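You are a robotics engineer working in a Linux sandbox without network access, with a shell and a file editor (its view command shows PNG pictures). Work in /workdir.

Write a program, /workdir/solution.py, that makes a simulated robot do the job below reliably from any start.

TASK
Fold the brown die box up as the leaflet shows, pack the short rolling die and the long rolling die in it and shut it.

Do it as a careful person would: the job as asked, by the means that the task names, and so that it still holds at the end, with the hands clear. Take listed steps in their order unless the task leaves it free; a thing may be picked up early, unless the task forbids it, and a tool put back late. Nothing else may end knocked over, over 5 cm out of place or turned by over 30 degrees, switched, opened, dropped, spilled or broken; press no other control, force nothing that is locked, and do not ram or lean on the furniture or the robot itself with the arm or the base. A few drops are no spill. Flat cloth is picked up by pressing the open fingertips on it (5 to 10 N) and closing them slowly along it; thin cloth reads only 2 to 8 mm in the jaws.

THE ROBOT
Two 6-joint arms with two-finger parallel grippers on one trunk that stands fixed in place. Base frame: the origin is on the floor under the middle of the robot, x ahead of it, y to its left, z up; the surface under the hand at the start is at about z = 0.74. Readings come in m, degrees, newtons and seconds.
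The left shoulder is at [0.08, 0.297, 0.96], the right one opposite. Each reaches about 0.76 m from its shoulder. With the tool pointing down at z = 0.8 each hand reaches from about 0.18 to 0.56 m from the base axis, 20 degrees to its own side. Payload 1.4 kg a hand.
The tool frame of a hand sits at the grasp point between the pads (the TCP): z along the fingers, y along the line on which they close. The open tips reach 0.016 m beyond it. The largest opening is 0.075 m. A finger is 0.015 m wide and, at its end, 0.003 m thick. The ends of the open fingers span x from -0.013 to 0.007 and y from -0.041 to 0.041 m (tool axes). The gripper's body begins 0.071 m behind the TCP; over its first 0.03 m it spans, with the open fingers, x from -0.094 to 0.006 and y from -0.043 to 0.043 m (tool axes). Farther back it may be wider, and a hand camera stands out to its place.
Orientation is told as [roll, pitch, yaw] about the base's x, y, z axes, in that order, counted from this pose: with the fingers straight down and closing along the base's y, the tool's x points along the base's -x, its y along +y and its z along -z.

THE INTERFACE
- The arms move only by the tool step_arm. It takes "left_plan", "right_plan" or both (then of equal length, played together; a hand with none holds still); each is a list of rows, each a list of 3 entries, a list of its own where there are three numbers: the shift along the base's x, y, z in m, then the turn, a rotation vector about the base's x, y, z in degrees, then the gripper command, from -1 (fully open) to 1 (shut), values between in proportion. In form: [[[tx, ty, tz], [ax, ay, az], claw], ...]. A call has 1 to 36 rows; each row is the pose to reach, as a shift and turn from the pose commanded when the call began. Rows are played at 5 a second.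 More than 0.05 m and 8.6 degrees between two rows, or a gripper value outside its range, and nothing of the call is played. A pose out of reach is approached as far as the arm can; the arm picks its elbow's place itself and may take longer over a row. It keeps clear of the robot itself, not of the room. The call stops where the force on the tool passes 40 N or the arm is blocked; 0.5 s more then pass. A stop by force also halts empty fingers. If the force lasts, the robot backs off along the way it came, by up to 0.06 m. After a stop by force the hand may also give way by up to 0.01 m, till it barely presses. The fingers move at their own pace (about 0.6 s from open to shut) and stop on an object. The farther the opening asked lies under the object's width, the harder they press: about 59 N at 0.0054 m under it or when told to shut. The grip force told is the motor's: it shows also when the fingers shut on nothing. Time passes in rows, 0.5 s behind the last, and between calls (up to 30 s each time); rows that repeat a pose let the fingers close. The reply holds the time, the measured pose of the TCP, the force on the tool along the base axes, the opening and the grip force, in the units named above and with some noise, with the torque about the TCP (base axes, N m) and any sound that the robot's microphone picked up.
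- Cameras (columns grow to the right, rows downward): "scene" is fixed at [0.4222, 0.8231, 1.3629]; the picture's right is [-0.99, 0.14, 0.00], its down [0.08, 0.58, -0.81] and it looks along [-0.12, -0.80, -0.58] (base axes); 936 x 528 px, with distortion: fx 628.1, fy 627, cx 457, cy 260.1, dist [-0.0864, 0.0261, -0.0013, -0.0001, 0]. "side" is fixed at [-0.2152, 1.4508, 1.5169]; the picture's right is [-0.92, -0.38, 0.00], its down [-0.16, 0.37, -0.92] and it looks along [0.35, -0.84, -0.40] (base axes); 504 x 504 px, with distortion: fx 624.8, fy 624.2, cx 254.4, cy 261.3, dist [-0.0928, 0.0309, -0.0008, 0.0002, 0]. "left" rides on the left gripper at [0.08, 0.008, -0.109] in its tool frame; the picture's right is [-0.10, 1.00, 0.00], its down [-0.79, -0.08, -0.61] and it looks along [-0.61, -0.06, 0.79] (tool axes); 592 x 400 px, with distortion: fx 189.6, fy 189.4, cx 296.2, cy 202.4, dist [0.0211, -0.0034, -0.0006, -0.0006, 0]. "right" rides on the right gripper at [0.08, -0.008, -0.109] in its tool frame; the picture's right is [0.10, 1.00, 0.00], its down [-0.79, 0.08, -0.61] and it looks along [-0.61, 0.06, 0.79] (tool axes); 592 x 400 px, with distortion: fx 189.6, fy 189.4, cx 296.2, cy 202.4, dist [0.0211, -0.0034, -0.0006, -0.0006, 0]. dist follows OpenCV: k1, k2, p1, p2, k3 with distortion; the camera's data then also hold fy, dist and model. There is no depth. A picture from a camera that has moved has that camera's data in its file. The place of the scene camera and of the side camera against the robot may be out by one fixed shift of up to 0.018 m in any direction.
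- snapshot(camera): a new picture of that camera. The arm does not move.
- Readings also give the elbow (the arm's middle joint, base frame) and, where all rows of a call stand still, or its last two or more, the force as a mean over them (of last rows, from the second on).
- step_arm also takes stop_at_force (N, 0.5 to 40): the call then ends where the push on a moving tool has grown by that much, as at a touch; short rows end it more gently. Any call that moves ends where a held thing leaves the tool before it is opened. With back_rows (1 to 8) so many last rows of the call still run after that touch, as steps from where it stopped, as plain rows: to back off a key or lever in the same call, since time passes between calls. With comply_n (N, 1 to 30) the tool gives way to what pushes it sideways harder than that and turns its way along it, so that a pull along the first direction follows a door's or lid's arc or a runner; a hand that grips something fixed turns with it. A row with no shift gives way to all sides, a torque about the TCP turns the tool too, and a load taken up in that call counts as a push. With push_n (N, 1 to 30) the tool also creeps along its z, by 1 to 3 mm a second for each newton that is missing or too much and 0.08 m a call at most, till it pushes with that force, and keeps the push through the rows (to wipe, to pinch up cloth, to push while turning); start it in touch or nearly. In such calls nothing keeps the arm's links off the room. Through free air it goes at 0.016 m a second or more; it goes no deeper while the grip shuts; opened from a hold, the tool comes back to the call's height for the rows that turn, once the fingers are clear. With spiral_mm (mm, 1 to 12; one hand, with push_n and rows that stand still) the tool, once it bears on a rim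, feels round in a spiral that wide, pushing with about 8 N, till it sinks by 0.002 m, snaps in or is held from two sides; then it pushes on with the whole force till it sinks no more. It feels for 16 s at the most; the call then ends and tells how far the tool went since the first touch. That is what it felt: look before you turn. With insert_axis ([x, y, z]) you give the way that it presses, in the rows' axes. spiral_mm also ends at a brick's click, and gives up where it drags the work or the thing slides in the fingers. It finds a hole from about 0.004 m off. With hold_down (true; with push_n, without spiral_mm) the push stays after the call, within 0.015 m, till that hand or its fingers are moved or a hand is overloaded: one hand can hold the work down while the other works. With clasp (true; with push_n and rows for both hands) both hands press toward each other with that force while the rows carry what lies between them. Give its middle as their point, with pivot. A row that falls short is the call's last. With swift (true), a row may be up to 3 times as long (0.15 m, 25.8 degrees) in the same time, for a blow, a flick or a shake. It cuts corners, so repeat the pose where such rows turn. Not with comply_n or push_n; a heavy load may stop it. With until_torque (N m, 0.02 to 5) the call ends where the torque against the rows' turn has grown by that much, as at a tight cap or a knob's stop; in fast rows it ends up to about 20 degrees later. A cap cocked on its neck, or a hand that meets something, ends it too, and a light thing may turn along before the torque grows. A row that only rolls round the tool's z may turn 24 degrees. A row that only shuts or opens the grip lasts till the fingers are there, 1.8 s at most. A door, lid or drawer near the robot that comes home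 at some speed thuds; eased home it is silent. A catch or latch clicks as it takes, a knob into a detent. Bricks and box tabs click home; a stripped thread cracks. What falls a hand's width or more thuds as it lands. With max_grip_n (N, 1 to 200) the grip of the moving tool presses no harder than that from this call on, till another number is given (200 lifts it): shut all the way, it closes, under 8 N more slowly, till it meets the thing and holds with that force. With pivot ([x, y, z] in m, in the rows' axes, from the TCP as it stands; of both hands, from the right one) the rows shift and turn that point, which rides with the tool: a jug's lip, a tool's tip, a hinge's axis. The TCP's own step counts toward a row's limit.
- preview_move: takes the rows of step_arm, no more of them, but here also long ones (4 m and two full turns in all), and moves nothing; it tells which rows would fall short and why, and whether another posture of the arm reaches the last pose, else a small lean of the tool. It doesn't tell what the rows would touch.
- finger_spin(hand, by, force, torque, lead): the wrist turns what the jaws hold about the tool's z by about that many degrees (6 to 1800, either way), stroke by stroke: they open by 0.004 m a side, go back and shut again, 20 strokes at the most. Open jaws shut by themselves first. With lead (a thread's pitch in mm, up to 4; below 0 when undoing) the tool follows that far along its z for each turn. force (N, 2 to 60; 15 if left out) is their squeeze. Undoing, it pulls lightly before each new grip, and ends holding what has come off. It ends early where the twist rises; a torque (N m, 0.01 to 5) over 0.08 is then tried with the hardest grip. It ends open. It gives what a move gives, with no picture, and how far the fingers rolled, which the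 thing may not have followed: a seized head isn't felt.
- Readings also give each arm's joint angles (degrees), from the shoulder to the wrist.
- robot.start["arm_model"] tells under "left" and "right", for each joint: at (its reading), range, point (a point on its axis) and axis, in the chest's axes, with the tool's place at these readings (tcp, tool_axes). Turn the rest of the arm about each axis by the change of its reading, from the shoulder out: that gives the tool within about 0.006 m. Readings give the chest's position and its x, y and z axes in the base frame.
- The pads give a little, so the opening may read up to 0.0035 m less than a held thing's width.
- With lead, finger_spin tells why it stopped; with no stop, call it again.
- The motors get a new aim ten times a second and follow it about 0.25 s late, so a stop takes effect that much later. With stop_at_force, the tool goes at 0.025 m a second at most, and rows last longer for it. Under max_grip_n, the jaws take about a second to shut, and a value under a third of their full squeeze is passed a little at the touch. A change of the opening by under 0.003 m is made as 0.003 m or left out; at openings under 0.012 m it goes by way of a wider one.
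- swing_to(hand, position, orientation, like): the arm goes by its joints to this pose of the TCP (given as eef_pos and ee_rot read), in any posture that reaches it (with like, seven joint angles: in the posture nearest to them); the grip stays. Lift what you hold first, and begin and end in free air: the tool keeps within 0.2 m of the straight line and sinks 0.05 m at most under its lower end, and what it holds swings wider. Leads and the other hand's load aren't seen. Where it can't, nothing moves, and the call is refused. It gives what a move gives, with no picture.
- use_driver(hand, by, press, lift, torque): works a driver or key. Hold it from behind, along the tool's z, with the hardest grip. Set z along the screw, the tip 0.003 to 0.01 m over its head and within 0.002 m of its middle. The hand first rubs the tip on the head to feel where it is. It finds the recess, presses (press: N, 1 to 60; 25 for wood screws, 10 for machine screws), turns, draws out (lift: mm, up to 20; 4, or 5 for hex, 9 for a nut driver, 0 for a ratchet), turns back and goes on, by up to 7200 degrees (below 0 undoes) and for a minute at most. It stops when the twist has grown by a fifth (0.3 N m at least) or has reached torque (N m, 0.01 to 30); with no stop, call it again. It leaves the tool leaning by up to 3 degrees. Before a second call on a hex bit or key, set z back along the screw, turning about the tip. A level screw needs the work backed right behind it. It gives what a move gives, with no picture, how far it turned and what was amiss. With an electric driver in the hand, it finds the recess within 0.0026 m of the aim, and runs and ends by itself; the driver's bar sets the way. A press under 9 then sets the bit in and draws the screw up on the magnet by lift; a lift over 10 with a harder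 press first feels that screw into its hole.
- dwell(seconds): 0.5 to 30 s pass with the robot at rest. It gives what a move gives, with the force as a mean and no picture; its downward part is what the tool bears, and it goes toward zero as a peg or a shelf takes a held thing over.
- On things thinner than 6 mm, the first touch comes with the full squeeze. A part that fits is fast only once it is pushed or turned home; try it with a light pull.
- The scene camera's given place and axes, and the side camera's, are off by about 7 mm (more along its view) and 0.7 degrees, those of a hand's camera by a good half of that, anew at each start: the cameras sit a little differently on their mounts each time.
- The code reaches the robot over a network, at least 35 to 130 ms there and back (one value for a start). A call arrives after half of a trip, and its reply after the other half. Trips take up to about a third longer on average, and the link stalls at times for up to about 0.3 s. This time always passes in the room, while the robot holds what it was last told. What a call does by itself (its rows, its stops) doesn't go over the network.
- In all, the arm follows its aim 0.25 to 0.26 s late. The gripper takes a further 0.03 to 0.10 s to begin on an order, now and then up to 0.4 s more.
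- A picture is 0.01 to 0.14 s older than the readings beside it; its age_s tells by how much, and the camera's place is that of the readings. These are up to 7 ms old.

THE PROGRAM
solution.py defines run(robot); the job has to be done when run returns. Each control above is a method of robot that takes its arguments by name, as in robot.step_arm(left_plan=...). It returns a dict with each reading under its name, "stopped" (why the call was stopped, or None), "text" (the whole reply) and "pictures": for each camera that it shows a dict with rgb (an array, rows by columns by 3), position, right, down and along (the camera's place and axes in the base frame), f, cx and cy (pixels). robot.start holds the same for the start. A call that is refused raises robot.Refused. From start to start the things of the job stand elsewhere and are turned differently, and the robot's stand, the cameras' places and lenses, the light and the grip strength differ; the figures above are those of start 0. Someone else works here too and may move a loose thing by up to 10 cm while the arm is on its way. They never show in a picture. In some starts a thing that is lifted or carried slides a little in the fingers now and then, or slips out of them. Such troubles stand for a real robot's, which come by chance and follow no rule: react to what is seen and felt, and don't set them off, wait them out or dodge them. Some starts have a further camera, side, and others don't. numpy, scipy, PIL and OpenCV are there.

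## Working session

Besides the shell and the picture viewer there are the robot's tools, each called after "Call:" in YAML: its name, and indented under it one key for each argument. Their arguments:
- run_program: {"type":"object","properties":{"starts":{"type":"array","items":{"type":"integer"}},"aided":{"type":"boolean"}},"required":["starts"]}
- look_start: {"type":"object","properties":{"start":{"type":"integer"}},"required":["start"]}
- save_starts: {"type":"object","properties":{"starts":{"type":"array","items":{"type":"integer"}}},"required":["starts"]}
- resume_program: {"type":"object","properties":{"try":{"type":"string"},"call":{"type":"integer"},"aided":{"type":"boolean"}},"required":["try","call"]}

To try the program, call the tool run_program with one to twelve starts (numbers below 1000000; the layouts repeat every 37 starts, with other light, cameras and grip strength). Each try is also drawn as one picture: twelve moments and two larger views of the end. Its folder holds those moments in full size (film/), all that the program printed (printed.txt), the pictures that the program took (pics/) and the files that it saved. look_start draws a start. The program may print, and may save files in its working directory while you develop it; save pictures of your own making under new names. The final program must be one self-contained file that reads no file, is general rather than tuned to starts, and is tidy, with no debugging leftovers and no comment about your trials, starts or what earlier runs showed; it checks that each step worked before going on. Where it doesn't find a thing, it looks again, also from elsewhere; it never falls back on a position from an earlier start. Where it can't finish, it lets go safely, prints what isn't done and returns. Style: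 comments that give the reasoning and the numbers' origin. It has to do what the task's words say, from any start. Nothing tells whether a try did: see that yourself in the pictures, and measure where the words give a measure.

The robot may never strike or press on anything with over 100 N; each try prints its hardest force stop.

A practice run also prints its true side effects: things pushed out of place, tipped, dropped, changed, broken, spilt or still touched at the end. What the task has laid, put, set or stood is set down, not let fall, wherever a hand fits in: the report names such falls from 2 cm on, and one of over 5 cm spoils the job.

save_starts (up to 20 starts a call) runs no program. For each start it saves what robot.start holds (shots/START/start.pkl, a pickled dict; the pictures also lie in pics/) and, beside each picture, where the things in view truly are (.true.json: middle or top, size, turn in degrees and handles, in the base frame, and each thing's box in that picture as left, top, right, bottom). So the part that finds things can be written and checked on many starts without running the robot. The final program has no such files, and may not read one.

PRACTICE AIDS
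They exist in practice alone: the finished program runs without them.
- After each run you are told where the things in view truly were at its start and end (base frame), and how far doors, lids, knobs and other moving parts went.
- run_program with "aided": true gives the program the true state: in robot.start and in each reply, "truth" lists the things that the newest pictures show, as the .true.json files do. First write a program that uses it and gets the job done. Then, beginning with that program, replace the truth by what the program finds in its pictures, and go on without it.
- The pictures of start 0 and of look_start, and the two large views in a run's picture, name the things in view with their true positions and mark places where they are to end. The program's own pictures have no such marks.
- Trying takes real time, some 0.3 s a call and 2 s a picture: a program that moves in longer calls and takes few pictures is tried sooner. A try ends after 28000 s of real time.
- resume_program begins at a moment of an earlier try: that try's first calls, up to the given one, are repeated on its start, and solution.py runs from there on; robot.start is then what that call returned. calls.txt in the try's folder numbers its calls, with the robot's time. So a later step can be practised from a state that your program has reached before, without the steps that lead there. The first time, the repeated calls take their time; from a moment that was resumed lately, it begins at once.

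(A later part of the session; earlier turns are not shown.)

```bash
cd /workdir && cat dry.py && cat src/80_job.py && cat src/dev.py && cat mk.py
```

```text
"""dry run of solution.py on an ideal robot: reach, row limits, arm-to-arm (c) and leaflet (L) clearance; a: aims instead of commands"""
import numpy as np,pickle,os,sys,copy
from geo import truth
src=open('solution.py').read(); S=[int(a) for a in sys.argv[1:] if a.isdigit()] or [22]; V='v' in sys.argv; CL=30 if 'a' in sys.argv else 22; DATA={n:(truth(n),pickle.load(open('shots/%d/start.pkl'%n,'rb'))) for n in S}
os.makedirs('/tmp/dry',exist_ok=True); os.chdir('/tmp/dry')
G={'__name__':'sol'}; exec(compile(src,'solution.py','exec'),G)
from scipy.spatial.transform import Rotation as Ro
def seg(a,b,r,n): return [(*(np.array(a)+t*(np.array(b)-a)),r) for t in np.linspace(0,1,n)]
def hand(gap):
    s=seg([-44,0,-166],[-44,0,-110],33,4)+seg([80,0,-109],[80,0,-109],22,1)+seg([0,0,-140],[70,0,-115],8,5)
    for x in (-79,-55,-33,-9): s+=seg([x,-30,-86],[x,30,-86],17,4)
    for f in (-1,1):
        for d,x0,t in ((3,-9,3),(12,-17,5),(25,-28,7),(38,-38,10),(50,-49,14),(65,-65,19)): s+=seg([2-t/4,f*(gap+t)/2,16-d],[x0,f*(gap+t)/2,16-d],t/2+1,2+d//10)
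    return np.array(s)
def spheres(side,p,R,gap):
    q=G['joints'](side,p,R); pts,ax=G['chain'](side,q)[:2]; h=hand(gap); h[:,:3]=h[:,:3]@R.T+p
    return np.vstack([h,seg(pts[1],pts[2],38,8),seg(pts[2],pts[3],35,9),seg(pts[3],pts[4],36,4),seg(pts[4],pts[4]+68*ax[4],32,4)]),q
def body(S): S=np.vstack([S[:-25],S[-17:]]); return min((np.hypot(S[:,0]+60,S[:,1])-S[:,3]-45).min(),(np.hypot(np.maximum(S[:,0]-160,0),np.maximum(S[:,2]-855,0))-S[:,3]-15).min())
def part(k,n): return 'wrist' if k<4 else 'cam' if k<10 else 'body' if k<26 else 'finger' if k<n-25 else 'upper' if k<n-17 else 'fore' if k<n-8 else 'link' if k<n-4 else 'motor'
import json
LEAF=json.load(open('/workdir/leaflets.json'))
def leaflet(S):
    f=G['Frame'](*LEAF[str(n%37)]); u,v,z=f.local(S[:,:3]).T; t=np.clip(((v+96)*.34+z*.94),0,282)
    return (np.sqrt(np.maximum(abs(u)-210,0)**2+(v+96-.34*t)**2+(z-.94*t)**2)-S[:,3]).min()
class Fake:
    class Refused(Exception): pass
    def __init__(s):
        s.th=copy.deepcopy(th0); s.t=0; s.c={h:[np.array(st0[h+'_eef_pos'])*1000,G['rpy'](*st0[h+'_ee_rot']),75] for h in('left','right')}
        if G['STATE']:
            n,s.th,arms,_,_=pickle.loads(G['STATE'][0][1])
            for d in pickle.loads(arms)['arms']: s.c[d['name']]=[*d['command'][:2],max(d['aim'][2],0)]
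        s.start=s.reply()
    def setbox(s,f): s.th['brown die box']={**s.th['brown die box'],'centre':[f.p[0]/1000,f.p[1]/1000,.741],'yaw':f.yaw-90}
    def reply(s,text=''):
        r=dict(stopped=None,text=text,truth=list(s.th.values()),pictures=st0['pictures'],t=s.t)
        for h,(p,R,g) in s.c.items():
            r[h+'_eef_pos']=p/1000; r[h+'_ee_rot']=Ro.from_matrix(R@np.diag([-1.,1,-1])).as_euler('xyz',degrees=True); r[h+'_finger_gap']=g/1000; r[h+'_wrist_force']=np.zeros(3); r[h+'_gripper_force']=0; r[h+'_joint angles']=[0]*7
        return r
    def step_arm(s,**k):
        c0=dict(s.c); plans={h:k[h+'_plan'] for h in s.c if h+'_plan' in k}; cl=1e9; mg=1e9; low=1e9; lf=1e9
        for i in range(len(list(plans.values())[0])):
            for h,pl in plans.items():
                t,a,g=pl[i]; n=[c0[h][0]+np.array(t)*1000,G['turn'](a)@c0[h][1],37.5*(1-g)]
                if np.linalg.norm(n[0]-s.c[h][0])>50 or np.linalg.norm(G['rotvec'](n[1]@s.c[h][1].T))>8.6: print('ROW TOO LONG',i,h,np.linalg.norm(n[0]-s.c[h][0]),np.linalg.norm(G['rotvec'](n[1]@s.c[h][1].T)))
                s.c[h]=n
            (A,qa),(B,qb)=spheres(1,*s.c['left']),spheres(-1,*s.c['right'])
            D=np.linalg.norm(A[:,None,:3]-B[None,:,:3],axis=2)-A[:,None,3]-B[None,:,3]
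            if D.min()<cl: cl=D.min(); who='/'.join(part(k,len(A)) for k in np.unravel_index(D.argmin(),D.shape))+'@%d'%i
            for S in A,B:
                d=body(S)
                if d<cl: cl=d; who='BODY'
            lf=min(lf,leaflet(A),leaflet(B))
            for h,q in(('left',qa),('right',qb)):
                if h in plans: mg=min(mg,(q-G['LIMITS'][0]).min(),(G['LIMITS'][1]-q).min())
        s.t+=.2*(i+1)+.6; return s.reply('clear %d margin %d %s T%d L%d'%(cl,mg,who,s.t,lf))
    def dwell(s,seconds): s.t+=seconds; return s.reply()
    def snapshot(s,camera): return s.reply()
    def patch(s,G,L,j):
        H,P=G['Handling'],G['Preparing']
        H.look=lambda *a,**k:0; P.follow=lambda *a:0; H.check_grip=staticmethod(lambda *a:0); G['Robot'].strive=lambda s,*m,**k:(s.move(*[(x[0],x[1]._replace(force=x[1].force+3*x[2])) for x in m],step=6),[0,0])[1]
        ex=G['expect']; G['expect']=lambda c,m: ex(c or 'reach' not in str(m),m)
        def survey(s,views):
            ps=[G['Picture'](st0['pictures'][c]) for c in('left','right','scene')]
            if s.box is None: s.box=G['Box'](*(L.box().state[k] for k in('x','y','yaw')))
            s.eyes.take=lambda arm=None: ps[2]; s.eyes.sight=lambda *a: True; s.eyes.calibrate=lambda: s.box; s.find_blank=lambda: (s.withdraw(*s.arms),ps)[1]
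            try: G['_survey'](s,views)
            except G['Trouble'] as e:
                if 'clearly' not in str(e): raise
            for p in ps: p.dies=lambda: [G['Die'](t['centre'][0]*1000,t['centre'][1]*1000,t['yaw'],64 if 'short' in n else 80) for n,t in L.th.items() if 'rolling' in n]
            return ps
        P.survey=survey
        rel=H.release
        def release(s):
            if s.holder is not None and s.holder.aim.force[2]>-15: s.holder.gap=3
            rel(s)
        H.release=release
import re
for n in S:
    th0,st0=DATA[n]; G={'__name__':'sol'}; exec(compile(src,'solution.py','exec'),G); G['FAILS']=0
    if 'a' in sys.argv: G['STIFFNESS']=G['STIFFNESS']*1e4
    G['run'](Fake()); o=[]; T=''
    for l in open('log.txt'):
        m=re.search(r'clear (-?\d+) margin (-?\d+) (\S+) (T\d+) L(-?\d+)',l)
        if m: T=m[4]
        if m and(V or int(m[1])<CL or int(m[2])<3 or int(m[5])<20): o.append(step+' '+l.split()[1]+(' c%s %s'%(m[1],m[3]) if V or int(m[1])<CL else '')+(' m'+m[2] if V or int(m[2])<3 else '')+(' L'+m[5] if V or int(m[5])<20 else ''))
        elif l[0]=='#': step=l.split()[1]
        elif l[:2]=='!!' or 'place' in l and len(S)>1: o.append(l.strip()[l.find('place') if 'place' in l else 0:])
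    print(n,T,' | '.join(o))
# --------------------------------------------------------- packing, shutting

class Job(Folding):

    def pack(self, index):
        """Lay a die in the box, along the front wall: the short one at the back, the long one at the front,
        with room for the fingers beside them and for the wings and the flap to come in."""
        die, (u, v) = self.dies[index], ((22, 25), (-19, -12))[index]
        if self.contains(die):
            return
        if self.holder is not None:
            self.carry(BENCH)
            self.release()
        arm, lean = self.pick(die)

        def at(height):
            # The die weighs about 2.5 N.
            return self.bench.aim((-v, u, height), rpy(0, -lean), force=(0, 0, 2.5 * (height > 10)))

        self.approach(lambda: [(arm, at(90))], height=self.overhead() if arm.aim.p[1] > -100 else 90)
        self.check_grip(arm, Die.WIDTH + 0.5)
        self.move((arm, at(70), at(16)), step=8)
        self.lay(arm, at(CARD + 6))
        laid = die.at(self.box.frame.sub(u, v, 90))
        self.travel((arm, arm.raised(self.bench.aim((30, 0, 100), rpy(), OPEN), 0)), height=75)
        picture = self.eyes.take(arm)
        steel = 1 - picture.spread_out(picture.card, CARD + Die.HEIGHT)[cells(laid.solids()) > 0].mean()
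        expect(steel > 0.4, "the die is not seen in the box")
        die.state = laid.state

    def shut(self):
        """The left hand brings the lid down; the right one first backs the box, then tucks the flap in."""
        pusher, helper = self.left, self.right
        self.withdraw(pusher)
        self.approach(lambda: [(helper, self.bench.aim((0, -90, 110), rpy(20), OPEN))], bent=[("back", "lid"), "flap"])
        bench = self.bench

        def hinge(back):
            return vec(0, HALF_U, CARD / 2) + WALL * spoke(1, back)

        def on_lid(back, lid, push=0.0, off=0.0, ahead=0.0):
            """Shut fingertips on the lid's outside, 62 mm from its hinge."""
            angle = back + lid
            return bench.aim(hinge(back) + 62 * spoke(1, angle) + (3.5 + off) * spoke(1, angle - 90),
                             rpy(-np.interp(angle, [35, 90, 145, 180], [62, 55, 52, 42])),
                             force=push * spoke(1, angle + 90) + ahead * spoke(1, angle))

        def lid_to(lid, most, ahead):
            return pusher, on_lid(89.5, lid, ahead=ahead), bench.R @ spoke(1, 180 + lid), 2, most

        def on_flap(flap, off=0.0, down=0.0):
            """Shut fingertips against the flap's tip, with the lid at 55 degrees."""
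            point = hinge(90) + 102.8 * spoke(1, 145) + 44 * spoke(1, 145 + flap) - vec(0, 5 + off, 10)
            return bench.aim(point, rpy(np.interp(flap, [70, 110], [0, 15])), force=(0, 0, -down))

        def backing(off=0.0, push=0.0):
            return bench.aim((0, -HALF_U - 4.5 - off, 44), rpy(35), force=(0, push, 0))

        back, lid, flap = self.angle("back"), self.angle("lid"), self.angle("flap")
        near = on_lid(back, lid, off=12)
        self.travel((helper, backing(15)), height=90)
        self.travel((pusher, near._replace(p=near.p + bench.R @ vec(0, 70, 0))), height=120)
        self.move((pusher, near), (helper, backing()), step=10)
        self.move((pusher, on_lid(back, lid), on_lid(back + 8, lid + 5, 2), on_lid(72, lid + 12, 2.3)), step=6)
        self.move((pusher, on_lid(82, lid + 15, 2.4), on_lid(88, 35, 2.6, 1)), (helper, backing(0, 1)), step=6)
        self.move((pusher, on_lid(89, 45, 2.6, 1)), step=6)
        # At 55 degrees the wings are inside the sides and the flap's tip is still above the front wall.
        expect(self.strive(lid_to(55, 8, 1))[0] < 5, "a wing catches on the box's side")
        self.wait(3)
        before = on_flap(flap, 15)
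        self.move((helper, backing(10), backing()._replace(p=before.p + bench.R @ vec(0, -10, -15)), before, on_flap(flap)), step=10)
        for angle in 75, 90, 102, 112:
            self.strive(lid_to(55, 12, 3), (helper, on_flap(angle, down=np.interp(angle, [75, 100], [2, 0])), bench.R[:, 1], 2, 9))
        for angle in 62, 68, 73:
            short = self.strive(lid_to(angle, 20, 3))[0]
        expect(short < 5, "the flap catches on the front wall")
        loose = up(helper.aim, 0)
        self.move((helper, *[loose._replace(p=loose.p + bench.R @ step) for step in (vec(0, -15, 3), vec(0, -70, 30))]),
                  (pusher, on_lid(90, 74, 4, ahead=1)), step=8)
        for angle in 82, 90:
            self.strive(lid_to(angle, 14, 0))
        self.wait(12)
        self.move((pusher, on_lid(90, 90), on_lid(90, 90, off=90)), step=8)
        self.wait(8)
        self.note({"back": 89, "lid": 90, "flap": 89})
        self.look(helper, pusher, bent=[("back", "lid"), "flap"])
        expect(self.angle("back") + self.angle("lid") > 172, "the lid does not stay shut")

    def steps(self):
        return [("find the blank and the dies", self.take_stock),
                ("move the short die aside", partial(self.clear_away, 0)),
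                ("move the long die aside", partial(self.clear_away, 1)),
                ("lay the blank straight", self.straighten),
                ("fold up the first side", partial(self.fold_side, self.left)),
                ("fold up the second side", partial(self.fold_side, self.right)),
                ("fold in the far front ear", partial(self.fold_ear, self.right, 1)),
                ("fold in the near front ear", partial(self.fold_ear, self.right, -1)),
                ("lift the inner wall", self.prise_front),
                ("raise and lock the front wall", self.raise_front),
                ("fold in the far back ear", partial(self.fold_ear, self.left, 1)),
                ("fold in the near back ear", partial(self.fold_ear, self.left, -1)),
                ("raise the back wall", self.raise_back),
                ("fold the left wing", partial(self.fold_wing, "left")),
                ("fold the right wing", partial(self.fold_wing, "right")),
                ("fold the flap", self.fold_flap),
                ("stand the lid up", self.raise_back),
                ("pack the short die", partial(self.pack, 0)),
                ("pack the long die", partial(self.pack, 1)),
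                ("shut the lid", self.shut),
                ("clear the hands", partial(self.withdraw, *self.arms))]

    def work(self, steps):
        """Each step gets four tries; gives the steps that are left undone."""
        for i, (what, step) in enumerate(steps):
            for _ in range(4):
                try:
                    step()
                    if any(arm.lost for arm in self.arms):
                        self.back_off()
                    break
                except Trouble as trouble:
                    print("Could not %s: %s." % (what, trouble))
                    self.back_off()
            else:
                return [what for what, _ in steps[i:]]
        return []


def run(robot):
    job = Job(robot)
    undone = job.work(job.steps())
    print("Not done: " + ", ".join(undone) + "." if undone else "The box is folded, packed and shut.")
# ---- development layer
import pickle,sys,re,time,zlib,builtins
LOG=open('log.txt','w')
def log(*a): builtins.print(*[np.round(x,1).tolist() if isinstance(x,(np.ndarray,float)) else x for x in a],file=LOG,flush=True)
def print(*a): log('!!',*a); builtins.print(*a)
SH={'left side':'Ls','right side':'Rs','left front ear':'Lf','right front ear':'Rf','left back ear':'Lb','right back ear':'Rb','front wall':'F','wall top':'T','inner wall':'I','back wall':'B','lid':'Lid','left lid wing':'Lw','right lid wing':'Rw','lid flap':'Fl'}
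MINE={k.replace('lid ','').replace(' wall','').replace('wall ',''):v for k,v in SH.items()}
def dump(job):
    P=lambda a: tuple(a) if isinstance(a,Aim) else a
    return pickle.dumps(dict(arms=[{k:P(v) for k,v in a.__dict__.items()} for a in job.arms],scene=job.eyes.scene,box=job.box and job.box.state,
        holder=job.holder and job.holder.name,dies=[d.state for d in job.dies],free=None if job.free is None else zlib.compress(job.free.tobytes()),
        place=job.place and (*job.place.p[:2],job.place.yaw),sightings=[(s.arm and s.arm.name,*s[1:]) for s in job.eyes.sightings],places=job.eyes.places,extra={k:v for k,v in job.__dict__.items() if k in('heard',)}))
def caller():
    f=sys._getframe(2); names=[]
    while f:
        if f.f_code.co_name not in('call','send','play','<lambda>','move','wait','take','<listcomp>','strive','work','go','run','traced','timed','<module>','look','locate','approach','step','wrapped'): names.append(f.f_code.co_name+':'+str(f.f_lineno-f.f_code.co_firstlineno))
        if f.f_code.co_name=='work': break
        f=f.f_back
    return names[0] if names else '?'
class Link:
    """logs every call"""
    def __init__(s,r): s.r=r; s.start=r.start; s.n=0; s.th={}; s.job=None; s.step=None; s.prev={}; s.note(r.start); s.Refused=r.Refused; s.out=open('rec.pkl','wb'); s.dry=type(r).__name__=='Fake'; s.last=None
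    def note(s,r):
        for t in r.get('truth',[]): s.th[t['name']]=t
        s.fresh={t['name'] for t in r.get('truth',[])}
    def ang(s,k): return s.th['brown die box '+{v:k for k,v in SH.items()}[k]]['now']
    def box(s):
        b=s.th['brown die box']; return Box(b['centre'][0]*1000,b['centre'][1]*1000,b['yaw']+90).but({m:s.ang(v) for m,v in MINE.items() if 'brown die box '+{v:k for k,v in SH.items()}[v] in s.th})
    def state(s,full=False):
        if 'brown die box' not in s.th: return ''
        b=s.th['brown die box']; now={v:(round(s.ang(v)),) for k,v in SH.items() if 'brown die box '+k in s.th}
        now['@']=(*np.round(np.array(b['centre'])*1000-[0,0,741]),wrap(b['yaw']+90),b['tilt'])
        for k in('short','long'):
            d=s.th.get(k+' rolling die')
            if d: now[k]=(*np.round(np.array(d['centre'])*1000-[0,0,748]),(d['yaw']+90)%180-90,d['tilt'])
        ch={k:v for k,v in now.items() if full or abs(np.array(v)-s.prev.get(k,0)).max()>1.6}; s.prev.update(ch)
        return ' '.join(k+'='+','.join('%d'%round(x) for x in v) for k,v in ch.items())
    def errors(s,B):
        if 'brown die box' not in s.th: return ' '.join('%s=%.0f'%(MINE.get(k,k),v) for k,v in B.state.items() if abs(v)>3)
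        T=s.box().state; return ' '.join('%s%+.0f'%(MINE.get(k,k),wrap(B.state[k]-T[k])) for k in B.state if abs(wrap(B.state[k]-T[k]))>(2.5 if k in('x','y','yaw') else 4.5))
    def flush(s):
        if s.last: s.last['job']=dump(s.job); s.last['step']=s.step; pickle.dump(s.last,s.out); s.out.flush(); s.last=None
    def __getattr__(s,name):
        def call(**k):
            s.flush(); tag=caller()
            r=getattr(s.r,name)(**k); s.n+=1; s.note(r); b=s.job
            e=dict(n=s.n,name=name,tag=tag,th=dict(s.th),fresh=s.fresh,r={k:v for k,v in r.items() if k not in('pictures','text','truth')})
            if name=='snapshot': e['cam']=k['camera']; e['pic']={**r['pictures'][k['camera']],'rgb':None}
            elif name!='preview_move':
                o=[]
                for a in b.arms:
                    a.read(r)
                    if a.name+'_plan' in k:
                        d=np.round(a.where().p-a.aim.p)
                        if abs(d).max()>3.5 and len(k[a.name+'_plan'])<36: o.append('%s%d,%d,%d'%(a.name[0],*d))
                        if .7<a.gap<72 and abs(a.gap-a.aim.gap)>1.5 and len(k[a.name+'_plan'])<36: o.append('g%.1f'%a.gap)
                x=[l.replace('; the commanded pose is now the measured one','').replace('stopped in ','')[:130] for l in r['text'].split('\n') if l and not re.match('(left|right)(_| joints)|chest|t:|truth|stops so',l)]
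                log(s.n,tag,*o,s.state(),*x)
            s.last=e
            return r
        return call
def setup(robot):
    global STATE
    L=Link(robot)
    if STATE: STATE=STATE[0][1] if L.dry else min(STATE,key=lambda s:abs(s[0]-np.r_[robot.start['t']/1000,robot.start['left_eef_pos'],robot.start['right_eef_pos']]).sum())[1]
    if STATE: L.start={**robot.start,'pictures':pickle.loads(STATE)[3]}
    for p in L.start['pictures'].values(): p.setdefault('rgb',np.zeros((9,9,3)))
    j=L.job=Job(L); first=0
    if STATE:
        L.n,th,d,_,first=pickle.loads(STATE); L.th={**th,**L.th}; d=pickle.loads(d); A={a.name:a for a in j.arms}
        for a,e in zip(j.arms,d['arms']): a.__dict__.update({k:v for k,v in e.items() if k not in('rest','lookout')}); a.aim=Aim(*a.aim); a.command=Aim(*a.command) if len(a.command)==4 else Aim(*a.command,a.aim.gap,np.zeros(3))
        j.eyes.scene=d['scene']; j.box=Box(0,0,0).but(d['box']); j.holder=A.get(d['holder']); j.dies=[Die(0,0,0,0).but(v) for v in d['dies']]
        j.free=np.frombuffer(zlib.decompress(d['free']),np.uint8).reshape(GRID.shape[:2]); j.place=Frame(*d['place']); j.eyes.places=d['places']; j.eyes.sightings=[Sighting(A.get(s[0]),*s[1:]) for s in d['sightings']]; j.__dict__.update(d['extra'])
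    else: pickle.dump({c:{k:v for k,v in p.items() if k!='rgb'} for c,p in robot.start['pictures'].items()},open('cams.pkl','wb'))
    return L,j,first
_play=Robot.play
def play(s,rows,**k): s.link.flush(); _play(s,rows,**k)
Robot.play=play
_fit=fit; FITS=[]
def fit(*a,**k): r=_fit(*a,**k); FITS.append(r); return r
_look=Handling.locate
def look(s,a,bent,loose):
    n=len(FITS)
    try: return _look(s,a,bent,loose)
    finally:
        f=max(FITS[n:],key=lambda f:f.points-2*f.strays,default=None)
        if f: log('   look %d/%d'%(f.points,f.strays)+'*'*(len(FITS)-n-2),s.link.errors(s.box),*[x.name[0]+str(x.nudge.round().astype(int).tolist()).replace(' ','') for x in a if abs(x.nudge).max()>2])
Handling.locate=look
_survey=Preparing.survey
def survey(s,views):
    n=len(FITS)
    try: return _survey(s,views)
    finally: log('   survey',*['%d/%d'%(f.points,f.strays) for f in FITS[n:]],s.link.errors(s.box),*[len(a.tip_errors) for a in s.arms])
Preparing.survey=survey
_follow=Preparing.follow
def follow(s,die,arm):
    r=_follow(s,die,arm); log('   die',die_error(s.link,die)); return r
Preparing.follow=follow
def die_error(L,die):
    T=[t for n,t in L.th.items() if 'rolling' in n]
    if not T: return die.frame.p[:2].round().tolist()
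    t=min(T,key=lambda t:np.linalg.norm(np.array(t['centre'][:2])*1000-die.frame.p[:2]))
    return '%s %+d,%+d %+d L%d'%(t['name'][:5],*(die.frame.p[:2]-np.array(t['centre'][:2])*1000).round(),(die.state['yaw']-t['yaw']+90)%180-90,die.state['length'])
class Stop(Exception): pass
def run(robot):
    L,j,first=setup(robot); fails=[0]
    if L.dry: robot.patch(globals(),L,j)
    def wrapped(i,what,f):
        def step():
            L.step=i; L.flush(); L.step=None; log('#',i,what,'t=%d'%j.reply['t'])
            try: f()
            except Trouble as e:
                fails[0]+=1
                if fails[0]>FAILS: log('!! STOP',e); L.snapshot(camera='scene'); raise Stop(e)
                raise
            if i==0: log('   dies',*[die_error(L,d) for d in j.dies],'place',j.place.p[:2],j.place.yaw)
        return what,step
    try:
        u=j.work([wrapped(i,*s) for i,s in enumerate(j.steps())][first:LAST+1]); L.step=None if u else LAST+1; log('END',u,L.state(True))
    except Stop: pass
    finally: L.flush()
SPLIT={}; SNAP={}
_send=Robot.send
def send(s,poses,options):
    tag=caller_of(); n=SPLIT.get(tag,SPLIT.get(tag.split(':')[0],36))
    r=_send(s,{a:r[:n] for a,r in poses.items()},options)
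    if n<36:
        log('      at',*[(a.name[0],s.bench.local(a.where().p).round().astype(int).tolist(),round(a.gap)) for a in poses])
        for c in SNAP.get(tag,()): s.link.snapshot(camera=c)
    return r
def caller_of(): return caller()
Robot.send=send
"""python3 mk.py [last=N] [fails=N] [RUN_startN STEP] [extra.py] | final"""
import sys,pickle,glob,re,os
def recs(r):
    d=sorted(glob.glob('/workdir/runs/%s*'%(r if '_' in r else '%03d_'%int(r))))[0]; f=open(d+'/rec.pkl','rb'); o=[]
    try:
        while 1: o.append(pickle.load(f))
    except EOFError: return d,o
if __name__=='__main__':
    opt=dict(last=99,fails=2); opt.update({a.split('=')[0]:int(a.split('=')[1]) for a in sys.argv[1:] if '=' in a})
    extra=[a for a in sys.argv[1:] if a.endswith('.py')]; pos=[a for a in sys.argv[1:] if '=' not in a and not a.endswith('.py')]
    core='\n\n'.join(open(f).read() for f in sorted(glob.glob('src/[0-9]*.py'))); st=None
    if pos==['final']: open('solution.py','w').write(core); sys.exit()
    for run,step in zip(pos[::2],pos[1::2]):
        step,_,k=step.partition('.'); d,rec=recs(run); r=[r for r in rec if r['step']==int(step)][int(k or 0)]; q=[x['r'] for x in rec if x['n']<=r['n'] and 'left_eef_pos' in x['r']][-1]
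        cams=pickle.load(open(sorted(glob.glob('runs/*_start'+d.split('start')[1]+'/cams.pkl'))[-1],'rb'))
        st=(st or [])+[([q['t']/1000,*q['left_eef_pos'],*q['right_eef_pos']],pickle.dumps((r['n'],r['th'],r['job'],cams,int(step))))]; print(d,'call',r['n'],r['tag'],r['name'])
    open('solution.py','w').write('STATE=%r; LAST=%d; FAILS=%d\n'%(st,opt['last'],opt['fails'])+core+''.join('\n\n'+open(f).read() for f in ['src/dev.py']+extra))
```

```bash
cd /workdir && cat src/00_head.py src/10_base.py
```

```text
"""Folds the die box from its flat blank, packs both rolling dies and shuts the lid.

Lengths are in mm, angles in degrees, forces in N. The arms are soft and their readings are off, so the flat
blank first serves as a target to calibrate them. From then on each move is an aim for the fingertips together
with the force that they are to exert. A model of the box is laid on new pictures before and after each fold;
a step that has not worked is tried again from what is then seen.
"""
import copy
import itertools
import re
from collections import namedtuple
from functools import partial

import cv2
import numpy as np
from scipy.ndimage import map_coordinates
from scipy.optimize import least_squares
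from scipy.spatial.transform import Rotation

TABLE = 740.0
SIDE = {"left": 1, "right": -1}


class Trouble(Exception):
    """A step did not work."""


def expect(condition, otherwise):
    if not condition:
        raise Trouble(otherwise)
# ------------------------------------------------------------------ geometry

def sin(a):
    return np.sin(np.radians(a))


def cos(a):
    return np.cos(np.radians(a))


def heading(v):
    return np.degrees(np.arctan2(v[1], v[0]))


def wrap(a):
    return (a + 180) % 360 - 180


def vec(*a):
    return np.array(a, float)


def apart(a, b):
    return np.linalg.norm(a.p - b.p)


def angle_between(a, b):
    return np.linalg.norm(rotvec(b.R @ a.R.T))


def turn(rotvec):
    return Rotation.from_rotvec(rotvec, degrees=True).as_matrix()


def rot(axis, a):
    c, s = cos(a), sin(a)
    return np.array({"x": [[1, 0, 0], [0, c, -s], [0, s, c]],
                     "y": [[c, 0, s], [0, 1, 0], [-s, 0, c]],
                     "z": [[c, -s, 0], [s, c, 0], [0, 0, 1]]}[axis])


def rotvec(R):
    return Rotation.from_matrix(R).as_rotvec(degrees=True)


def rpy(roll=0, pitch=0, yaw=0):
    """Tool axes for the robot's roll, pitch and yaw (all zero: fingers down)."""
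    return rot("z", yaw) @ rot("y", pitch) @ rot("x", roll) @ np.diag([-1.0, 1, -1])


# An aim for one hand: the point midway between the fingertips, the tool axes,
# the opening, and the force that the fingers are to exert there.
Aim = namedtuple("Aim", "p R gap force")
TIP = vec(-3, 0, 16)    # that point in the tool frame
OPEN = 75.0


class Pose:
    """An origin and axes in the room."""

    def __init__(self, p, R):
        self.p, self.R = p, R

    def world(self, local):
        return self.p + np.asarray(local, float) @ self.R.T

    def local(self, world):
        return (world - self.p) @ self.R

    def at(self, point, R=np.eye(3)):
        return Pose(self.world(point), self.R @ R)

    def aim(self, point, R, gap=0.0, finger=0, force=(0, 0, 0)):
        """Put the middle (finger 0) or the pad's end of one finger (+1, -1) at a local point."""
        R = self.R @ R
        return Aim(self.world(point) - R[:, 1] * finger * gap / 2, R, gap, self.R @ force)

    def ride(self, aim, other):
        """Where the aim gets to if it is fixed to this pose and the pose moves to the other."""
        return aim._replace(p=other.world(self.local(aim.p)), R=other.R @ self.R.T @ aim.R)


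class Frame(Pose):
    """A place and heading on the table; z counts from the table top."""

    def __init__(self, x, y, yaw):
        super().__init__(vec(x, y, TABLE), rot("z", yaw))
        self.yaw = yaw

    def sub(self, u, v, yaw):
        return Frame(*self.world((u, v, 0))[:2], self.yaw + yaw)

    def toward(self, other, steps):
        return [Frame(*(self.p + t * (other.p - self.p))[:2], self.yaw + t * wrap(other.yaw - self.yaw))
                for t in np.linspace(0, 1, steps)]


ROOM = Frame(0, 0, 0)


def up(aim, height):
    """The aim lifted, and without force."""
    return aim._replace(p=aim.p + vec(0, 0, height), force=np.zeros(3))


def drawn(aim, length):
    """The aim drawn back along the fingers, and without force."""
    return aim._replace(p=aim.p - length * aim.R[:, 2], force=np.zeros(3))


def swung(aim, pivot, rotation):
    R = turn(rotation)
    return aim._replace(p=pivot + R @ (aim.p - pivot), R=R @ aim.R)


def between(a, b, t):
    return Aim(a.p + t * (b.p - a.p), turn(t * rotvec(b.R @ a.R.T)) @ a.R,
               a.gap + t * (b.gap - a.gap), a.force + t * (b.force - a.force))


# ---------------------------------------------------------------------- arms

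# Link lengths as robot.start["arm_model"] gives them.
BASE, SHOULDER, UPPER, FORE, WRIST = vec(60, 300, 960), 20, 264, vec(245, 0, 60), 74
HAND = vec(44, 0, 166.3)    # TCP from the wrist centre, tool axes
TRUNK = vec(160, 855)       # x of its front and z of its top, as the pictures show them
LIMITS = np.array([[-150, -88, 16, -88, -88, -118], [150, 118, 175, 88, 88, 118]], float)
# Joint stiffness (N m / rad) and the lag that friction leaves (degrees), from
# comparing commands with readings.
STIFFNESS = vec(80, 80, 80, 10, 10, 10)
LAG = vec(0.4, 0.95, 0.65, 0.7, 0.6, 0.45)
# What lies behind the motors, from comparing readings with pictures of the blank: play in degrees,
# flex as a share of the motors' own give, and the wrist's sag under the hand's weight.
PLAY, FLEX = 0.09, 0.13


def sag(q):
    return vec(0, 0, 0, 0.75 * sin(q[1] + q[2] + q[3]), 0, 0)


def chain(side, q):
    """Points on the six joint axes, the axes, the TCP and the tool axes."""
    p, A = BASE * [1, side, 1], np.eye(3)
    points, axes = [], []
    links = vec(0, 0, 0), vec(SHOULDER, 0, 0), vec(0, 0, UPPER), FORE, vec(WRIST, 0, 0), vec(0, 0, 0)
    for link, axis, angle in zip(links, "zyyyzx", q - vec(0, 0, 90, 0, 0, 0)):
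        p = p + A @ link
        points.append(p)
        axes.append(A[:, "xyz".index(axis)])
        A = A @ rot(axis, angle)
    R = A @ rot("y", 90)
    return np.array(points), np.array(axes), p + R @ HAND, R


def joints(side, tcp, R):
    """Joint angles for a pose, elbow up; beyond the reach the elbow comes out past its limits."""
    x, z = R[:, 0], R[:, 2]
    w = tcp - R @ HAND - BASE * [1, side, 1]
    q1 = heading(w)
    out, across = rot("z", q1)[:, :2].T
    d = vec(z @ out, z[2])
    q5 = heading((np.hypot(*d), z @ across))
    d /= np.hypot(*d)
    r, h = vec(w @ out - SHOULDER, w[2]) - WRIST * d
    fore = np.linalg.norm(FORE)
    c = np.clip((r * r + h * h - UPPER ** 2 - fore ** 2) / (2 * UPPER * fore), -1, 1)
    bend = np.degrees(np.arccos(c))
    q2 = heading((h, r)) - heading((UPPER + fore * c, fore * sin(bend)))
    q3 = bend + heading(FORE[::2])
    q4 = wrap(90 - heading(d) - q2 - q3)
    x0 = np.cross(across, d[0] * out + vec(0, 0, d[1]))
    return vec(q1, q2, q3, q4, q5, heading((x0 @ x, np.cross(x0, x) @ z)))


class Arm:
    """One arm, with what is known of the gap between its readings and the truth."""

    def __init__(self, name, start):
        self.name, self.side = name, SIDE[name]
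        self.zero = np.zeros(6)     # true joint angles less the read ones
        self.shift = np.zeros(3)    # of the whole arm
        self.nudge = np.zeros(3)    # what the last close look added to that shift
        self.read(start)
        self.stay()
        self.command = self.measured()
        self.lost = False           # whether a stop has left the commanded pose in doubt
        self.base = BASE * [1, self.side, 1]
        self.rest = ROOM.aim((280, 370 * self.side, 200), rpy(0, 0, 20 * self.side), OPEN)
        self.lookout = ROOM.aim((360, 265 * self.side, 240), rpy(-28 * self.side, -5), OPEN)
        # The camera on the hand as it is told, in tool axes; the fingertips' error in its picture; its skew.
        picture = Picture(start["pictures"][name])
        self.mount = (picture.p - self.tcp) @ self.R, self.R.T @ picture.C
        self.tip_errors, self.skew = [], np.zeros(3)

    def measured(self):
        """The pose as it is read; the opening is one that keeps hold of whatever the hand grips."""
        return Aim(self.tcp, self.R, 0 if self.grip > 3 else min(self.gap, OPEN), np.zeros(3))

    def stay(self):
        """Aim at where the hand is, without force."""
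        self.drift, self.give = np.zeros(6), np.zeros(6)
        self.q_aim, self.aim = self.q, self.where()._replace(gap=self.measured().gap)

    def read(self, reading):
        self.tcp = 1000 * np.array(reading[self.name + "_eef_pos"])
        self.R = rpy(*reading[self.name + "_ee_rot"])
        self.gap, self.grip = 1000 * reading[self.name + "_finger_gap"], reading[self.name + "_gripper_force"]
        self.q = joints(self.side, self.tcp, self.R)

    def forward(self, q):
        _, _, p, R = chain(self.side, q + self.zero + sag(q))
        return p + self.shift + self.nudge + R @ TIP, R

    def renew(self):
        """After the calibration has changed, the same joint angles mean another aim."""
        self.aim = Aim(*self.forward(self.q_aim), self.aim.gap, self.aim.force)

    def settled(self, q):
        """Read joint angles, less the play and the flex that the motors do not see."""
        return q - PLAY * self.drift - FLEX * self.give

    def where(self):
        return Aim(*self.forward(self.settled(self.q)), min(self.gap, OPEN), np.zeros(3))

    def camera(self, q):
        p, R = self.forward(q)
        R = R @ turn(self.skew)
        error = np.median(self.tip_errors, axis=0) if self.tip_errors else 0
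        return p + R @ (self.mount[0] + error - TIP), R @ self.mount[1]

    def inverse(self, aim, margin=0):
        q = joints(self.side, aim.p - self.shift - self.nudge - aim.R @ TIP, aim.R)
        q = q - self.zero - sag(q)
        return q if (q > LIMITS[0] + margin).all() and (q < LIMITS[1] - margin).all() else None

    def suits(self, aim, margin=6):
        """Whether the aim is in reach with some degrees to spare, and keeps the camera, the wrist's motor
        and the gripper's body 30 mm off the trunk."""
        q = self.inverse(aim, margin)
        if q is None:
            return False
        points, axes, tcp, R = chain(self.side, q)
        parts = vec(tcp + R @ self.mount[0], points[4] + 68 * axes[4], tcp + R @ vec(-70, 0, -86))
        return (np.linalg.norm(np.maximum(parts[:, ::2] - TRUNK, 0), axis=1) - (22, 32, 45) > 30).all()

    def lead(self, aim):
        """The pose to command: each joint is led by its friction and by the give under the wanted force."""
        q = self.inverse(aim)
        self.drift = np.clip(self.drift + (q - self.q_aim) / 0.12, -1, 1)
        self.q_aim, self.aim = q, aim
        points, axes, _, _ = chain(self.side, q + self.zero)
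        self.give = np.degrees(np.cross(axes, aim.p - self.shift - points) @ aim.force / 1000 / STIFFNESS)
        p, R = chain(self.side, q + self.drift * (LAG + PLAY) + (1 + FLEX) * self.give)[2:]
        return Aim(p, R, aim.gap, aim.force)

    def compliance(self, way):
        """How far the tips give this way, in mm for each newton."""
        points, axes, _, _ = chain(self.side, self.q + self.zero)
        levers = np.cross(axes, self.aim.p - self.shift - points) @ way
        return (1 + FLEX) * (levers ** 2 / STIFFNESS).sum() / 1000

    def path(self, aims, step):
        """Rows along straight lines through the aims, at most `step` mm apart."""
        rows, a = [], self.aim
        for b in aims:
            n = max(apart(a, b) / step, angle_between(a, b) / min(7, step),
                    np.linalg.norm(b.force - a.force) / 2, abs(b.gap - a.gap) / (3 * step), 1)
            n = int(np.ceil(n - 0.01))
            rows += [between(a, b, (i + 1) / n) for i in range(n)]
            a = b
        return rows

    def raised(self, aim, height):
        """The aim lifted to at least this height; where the arm cannot stand so, the tool tips outward or inward."""
        p = vec(*aim.p[:2], max(aim.p[2], TABLE + height))
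        across = rot("z", heading(p - self.base))[:, 1]
        for tip in sorted(range(-40, 60, 4), key=abs):
            high = Aim(p, turn(-tip * across) @ aim.R, aim.gap, np.zeros(3))
            if self.suits(high, 4):
                return high
        raise Trouble("the %s hand does not reach %s" % (self.name, p.round()))

    def route(self, goal, height):
        """Rows to the goal: straight up to `height`, across joint by joint, so always in reach, and straight down.
        The arm draws in early and stretches late, lest it sweep what stands on the table out there."""
        rise, fall = ([self.raised(a, h) for h in np.linspace(a.p[2] - TABLE, height, 5)] for a in (self.aim, goal))
        q0, q1 = self.inverse(rise[-1]), self.inverse(fall[-1])
        n = int(max(apart(rise[-1], fall[-1]) / 35, np.linalg.norm(q1 - q0) / 7)) + 1
        r0, r1 = (np.linalg.norm((aims[-1].p - self.base)[:2]) for aims in (rise, fall))
        early = np.clip((r0 - r1) / 200, -1, 1) * vec(-1, 1, 1, 1, 0, 0)
        across = [self.raised(Aim(*self.forward(q0 + (t + early * t * (1 - t)) * (q1 - q0)), goal.gap, None), height)
                  for t in np.arange(1, n + 1) / n]
        ends = [aims[1:] if aims[0].p[2] < TABLE + height else [] for aims in (rise, fall)]
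        return self.path(ends[0] + across + ends[1][-2::-1] + [goal], 40)


class Robot:
    """The two arms behind the robot's calls."""

    def __init__(self, link):
        self.link = link
        self.left, self.right = Arm("left", link.start), Arm("right", link.start)
        self.arms = self.left, self.right
        self.reply, self.heard = link.start, ""

    def other(self, arm):
        return self.left if arm is self.right else self.right

    def call(self, control, **arguments):
        try:
            self.reply = getattr(self.link, control)(**arguments)
        except self.link.Refused as refusal:
            raise Trouble(refusal) from refusal
        for arm in self.arms:
            arm.read(self.reply)
        self.heard += str(self.reply.get("heard") or "")

    def play(self, rows, **options):
        """Play the rows of one arm or of both; the shorter list rests on its last row."""
        for arm, aims in rows.items():
            for aim in aims:
                expect(arm.inverse(aim) is not None, "the %s hand does not reach %s" % (arm.name, aim.p.round()))
        todo = [[arm.lead(rows[arm][min(i, len(rows[arm]) - 1)]) if arm in rows else arm.command for arm in self.arms]
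                for i in range(max(map(len, rows.values())))]
        try:
            while todo:
                # A row may be 50 mm and 8.6 degrees long, and a call 36 rows.
                steps = [[arm.command for arm in self.arms]]
                for row in todo:
                    pairs = list(zip(steps[-1], row))
                    n = 1 + int(max(max(apart(a, b) / 49, angle_between(a, b) / 8.5) for a, b in pairs))
                    steps += [[between(a, b, k / n) for a, b in pairs] for k in range(1, n)] + [row]
                plans = {arm: poses for arm, poses in zip(self.arms, zip(*steps[1:37]))
                         if arm in rows or apart(poses[-1], arm.command) > 0.01}
                todo = steps[1 + self.send(plans, options):]
        except Trouble:
            for arm in self.arms:
                if arm in rows or arm.lost:
                    arm.stay()
            raise

    def send(self, plans, options):
        """Gives the number of rows that are done."""
        before = [arm.measured() for arm in self.arms]
        self.call("step_arm", **options, **{
            arm.name + "_plan": [[((p - arm.command.p) / 1000).tolist(), rotvec(R @ arm.command.R.T).tolist(),
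                                  float(np.clip(1 - 2 * gap / OPEN, -1, 1))] for p, R, gap, _ in poses]
            for arm, poses in plans.items()})
        stop = self.reply["stopped"] or next((key for key in self.reply if "out of reach" in key), None)
        if not stop:
            for arm, poses in plans.items():
                arm.command = poses[-1]
            return len(poses)
        # A stop sets each hand's commanded pose to where the hand was then, which is known only for one at rest.
        for arm, pose in zip(self.arms, before):
            arm.command, arm.lost = arm.measured() if arm in plans else pose, True
        # Springy card passes for a thing that is held and lost. Where a grip matters, it is checked afterward.
        row = re.search(r"row (\d+).*left the tool", stop)
        expect(row, stop)
        return max(int(row.group(1)) - 1, 1)

    def move(self, *moves, step=25, **options):
        """moves: (arm, aim, aim, ...) for one arm or for both."""
        self.play({arm: arm.path(aims, step) for arm, *aims in moves}, **options)

    def travel(self, *moves, height=90):
        """moves: (arm, goal) for one arm or for both."""
        self.play({arm: arm.route(goal, height) for arm, goal in moves})
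        for arm, _ in moves:
            # A quick move may overshoot; the next one is led from where the joints have stuck.
            arm.q_aim = arm.settled(arm.q)

    def regain(self, arm):
        """Rows count from the commanded pose, which a stop leaves unknown; a swing sets it anew."""
        position, orientation = vec(300, 370 * arm.side, TABLE + 220), [0, 0, 20 * arm.side]
        self.call("swing_to", hand=arm.name, position=(position / 1000).tolist(), orientation=orientation,
                  like=list(self.link.start[arm.name + "_joint angles"]))
        arm.stay()
        arm.command, arm.lost = arm.measured()._replace(p=position, R=rpy(*orientation)), False

    def strive(self, *moves, tries=3):
        """moves: (arm, aim, way, least, most). The arms are soft, so each one's push along its way is raised or
        eased, between least and most newtons, until its tips are at the aim. Gives how far each falls short."""
        pushes = [(arm.aim.force - aim.force) @ way for arm, aim, way, _, _ in moves]
        for _ in range(tries):
            pushes = [np.clip(push, *move[3:]) for push, move in zip(pushes, moves)]
            self.move(*[(arm, aim._replace(force=aim.force + push * way))
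                        for push, (arm, aim, way, _, _) in zip(pushes, moves)], step=6)
            short = [(aim.p - arm.where().p) @ way for arm, aim, way, _, _ in moves]
            if max(map(abs, short)) < 1.5:
                break
            pushes = [push + miss / arm.compliance(way) for push, miss, (arm, _, way, _, _) in zip(pushes, short, moves)]
        return short

    def wait(self, seconds):
        self.call("dwell", seconds=seconds)
```

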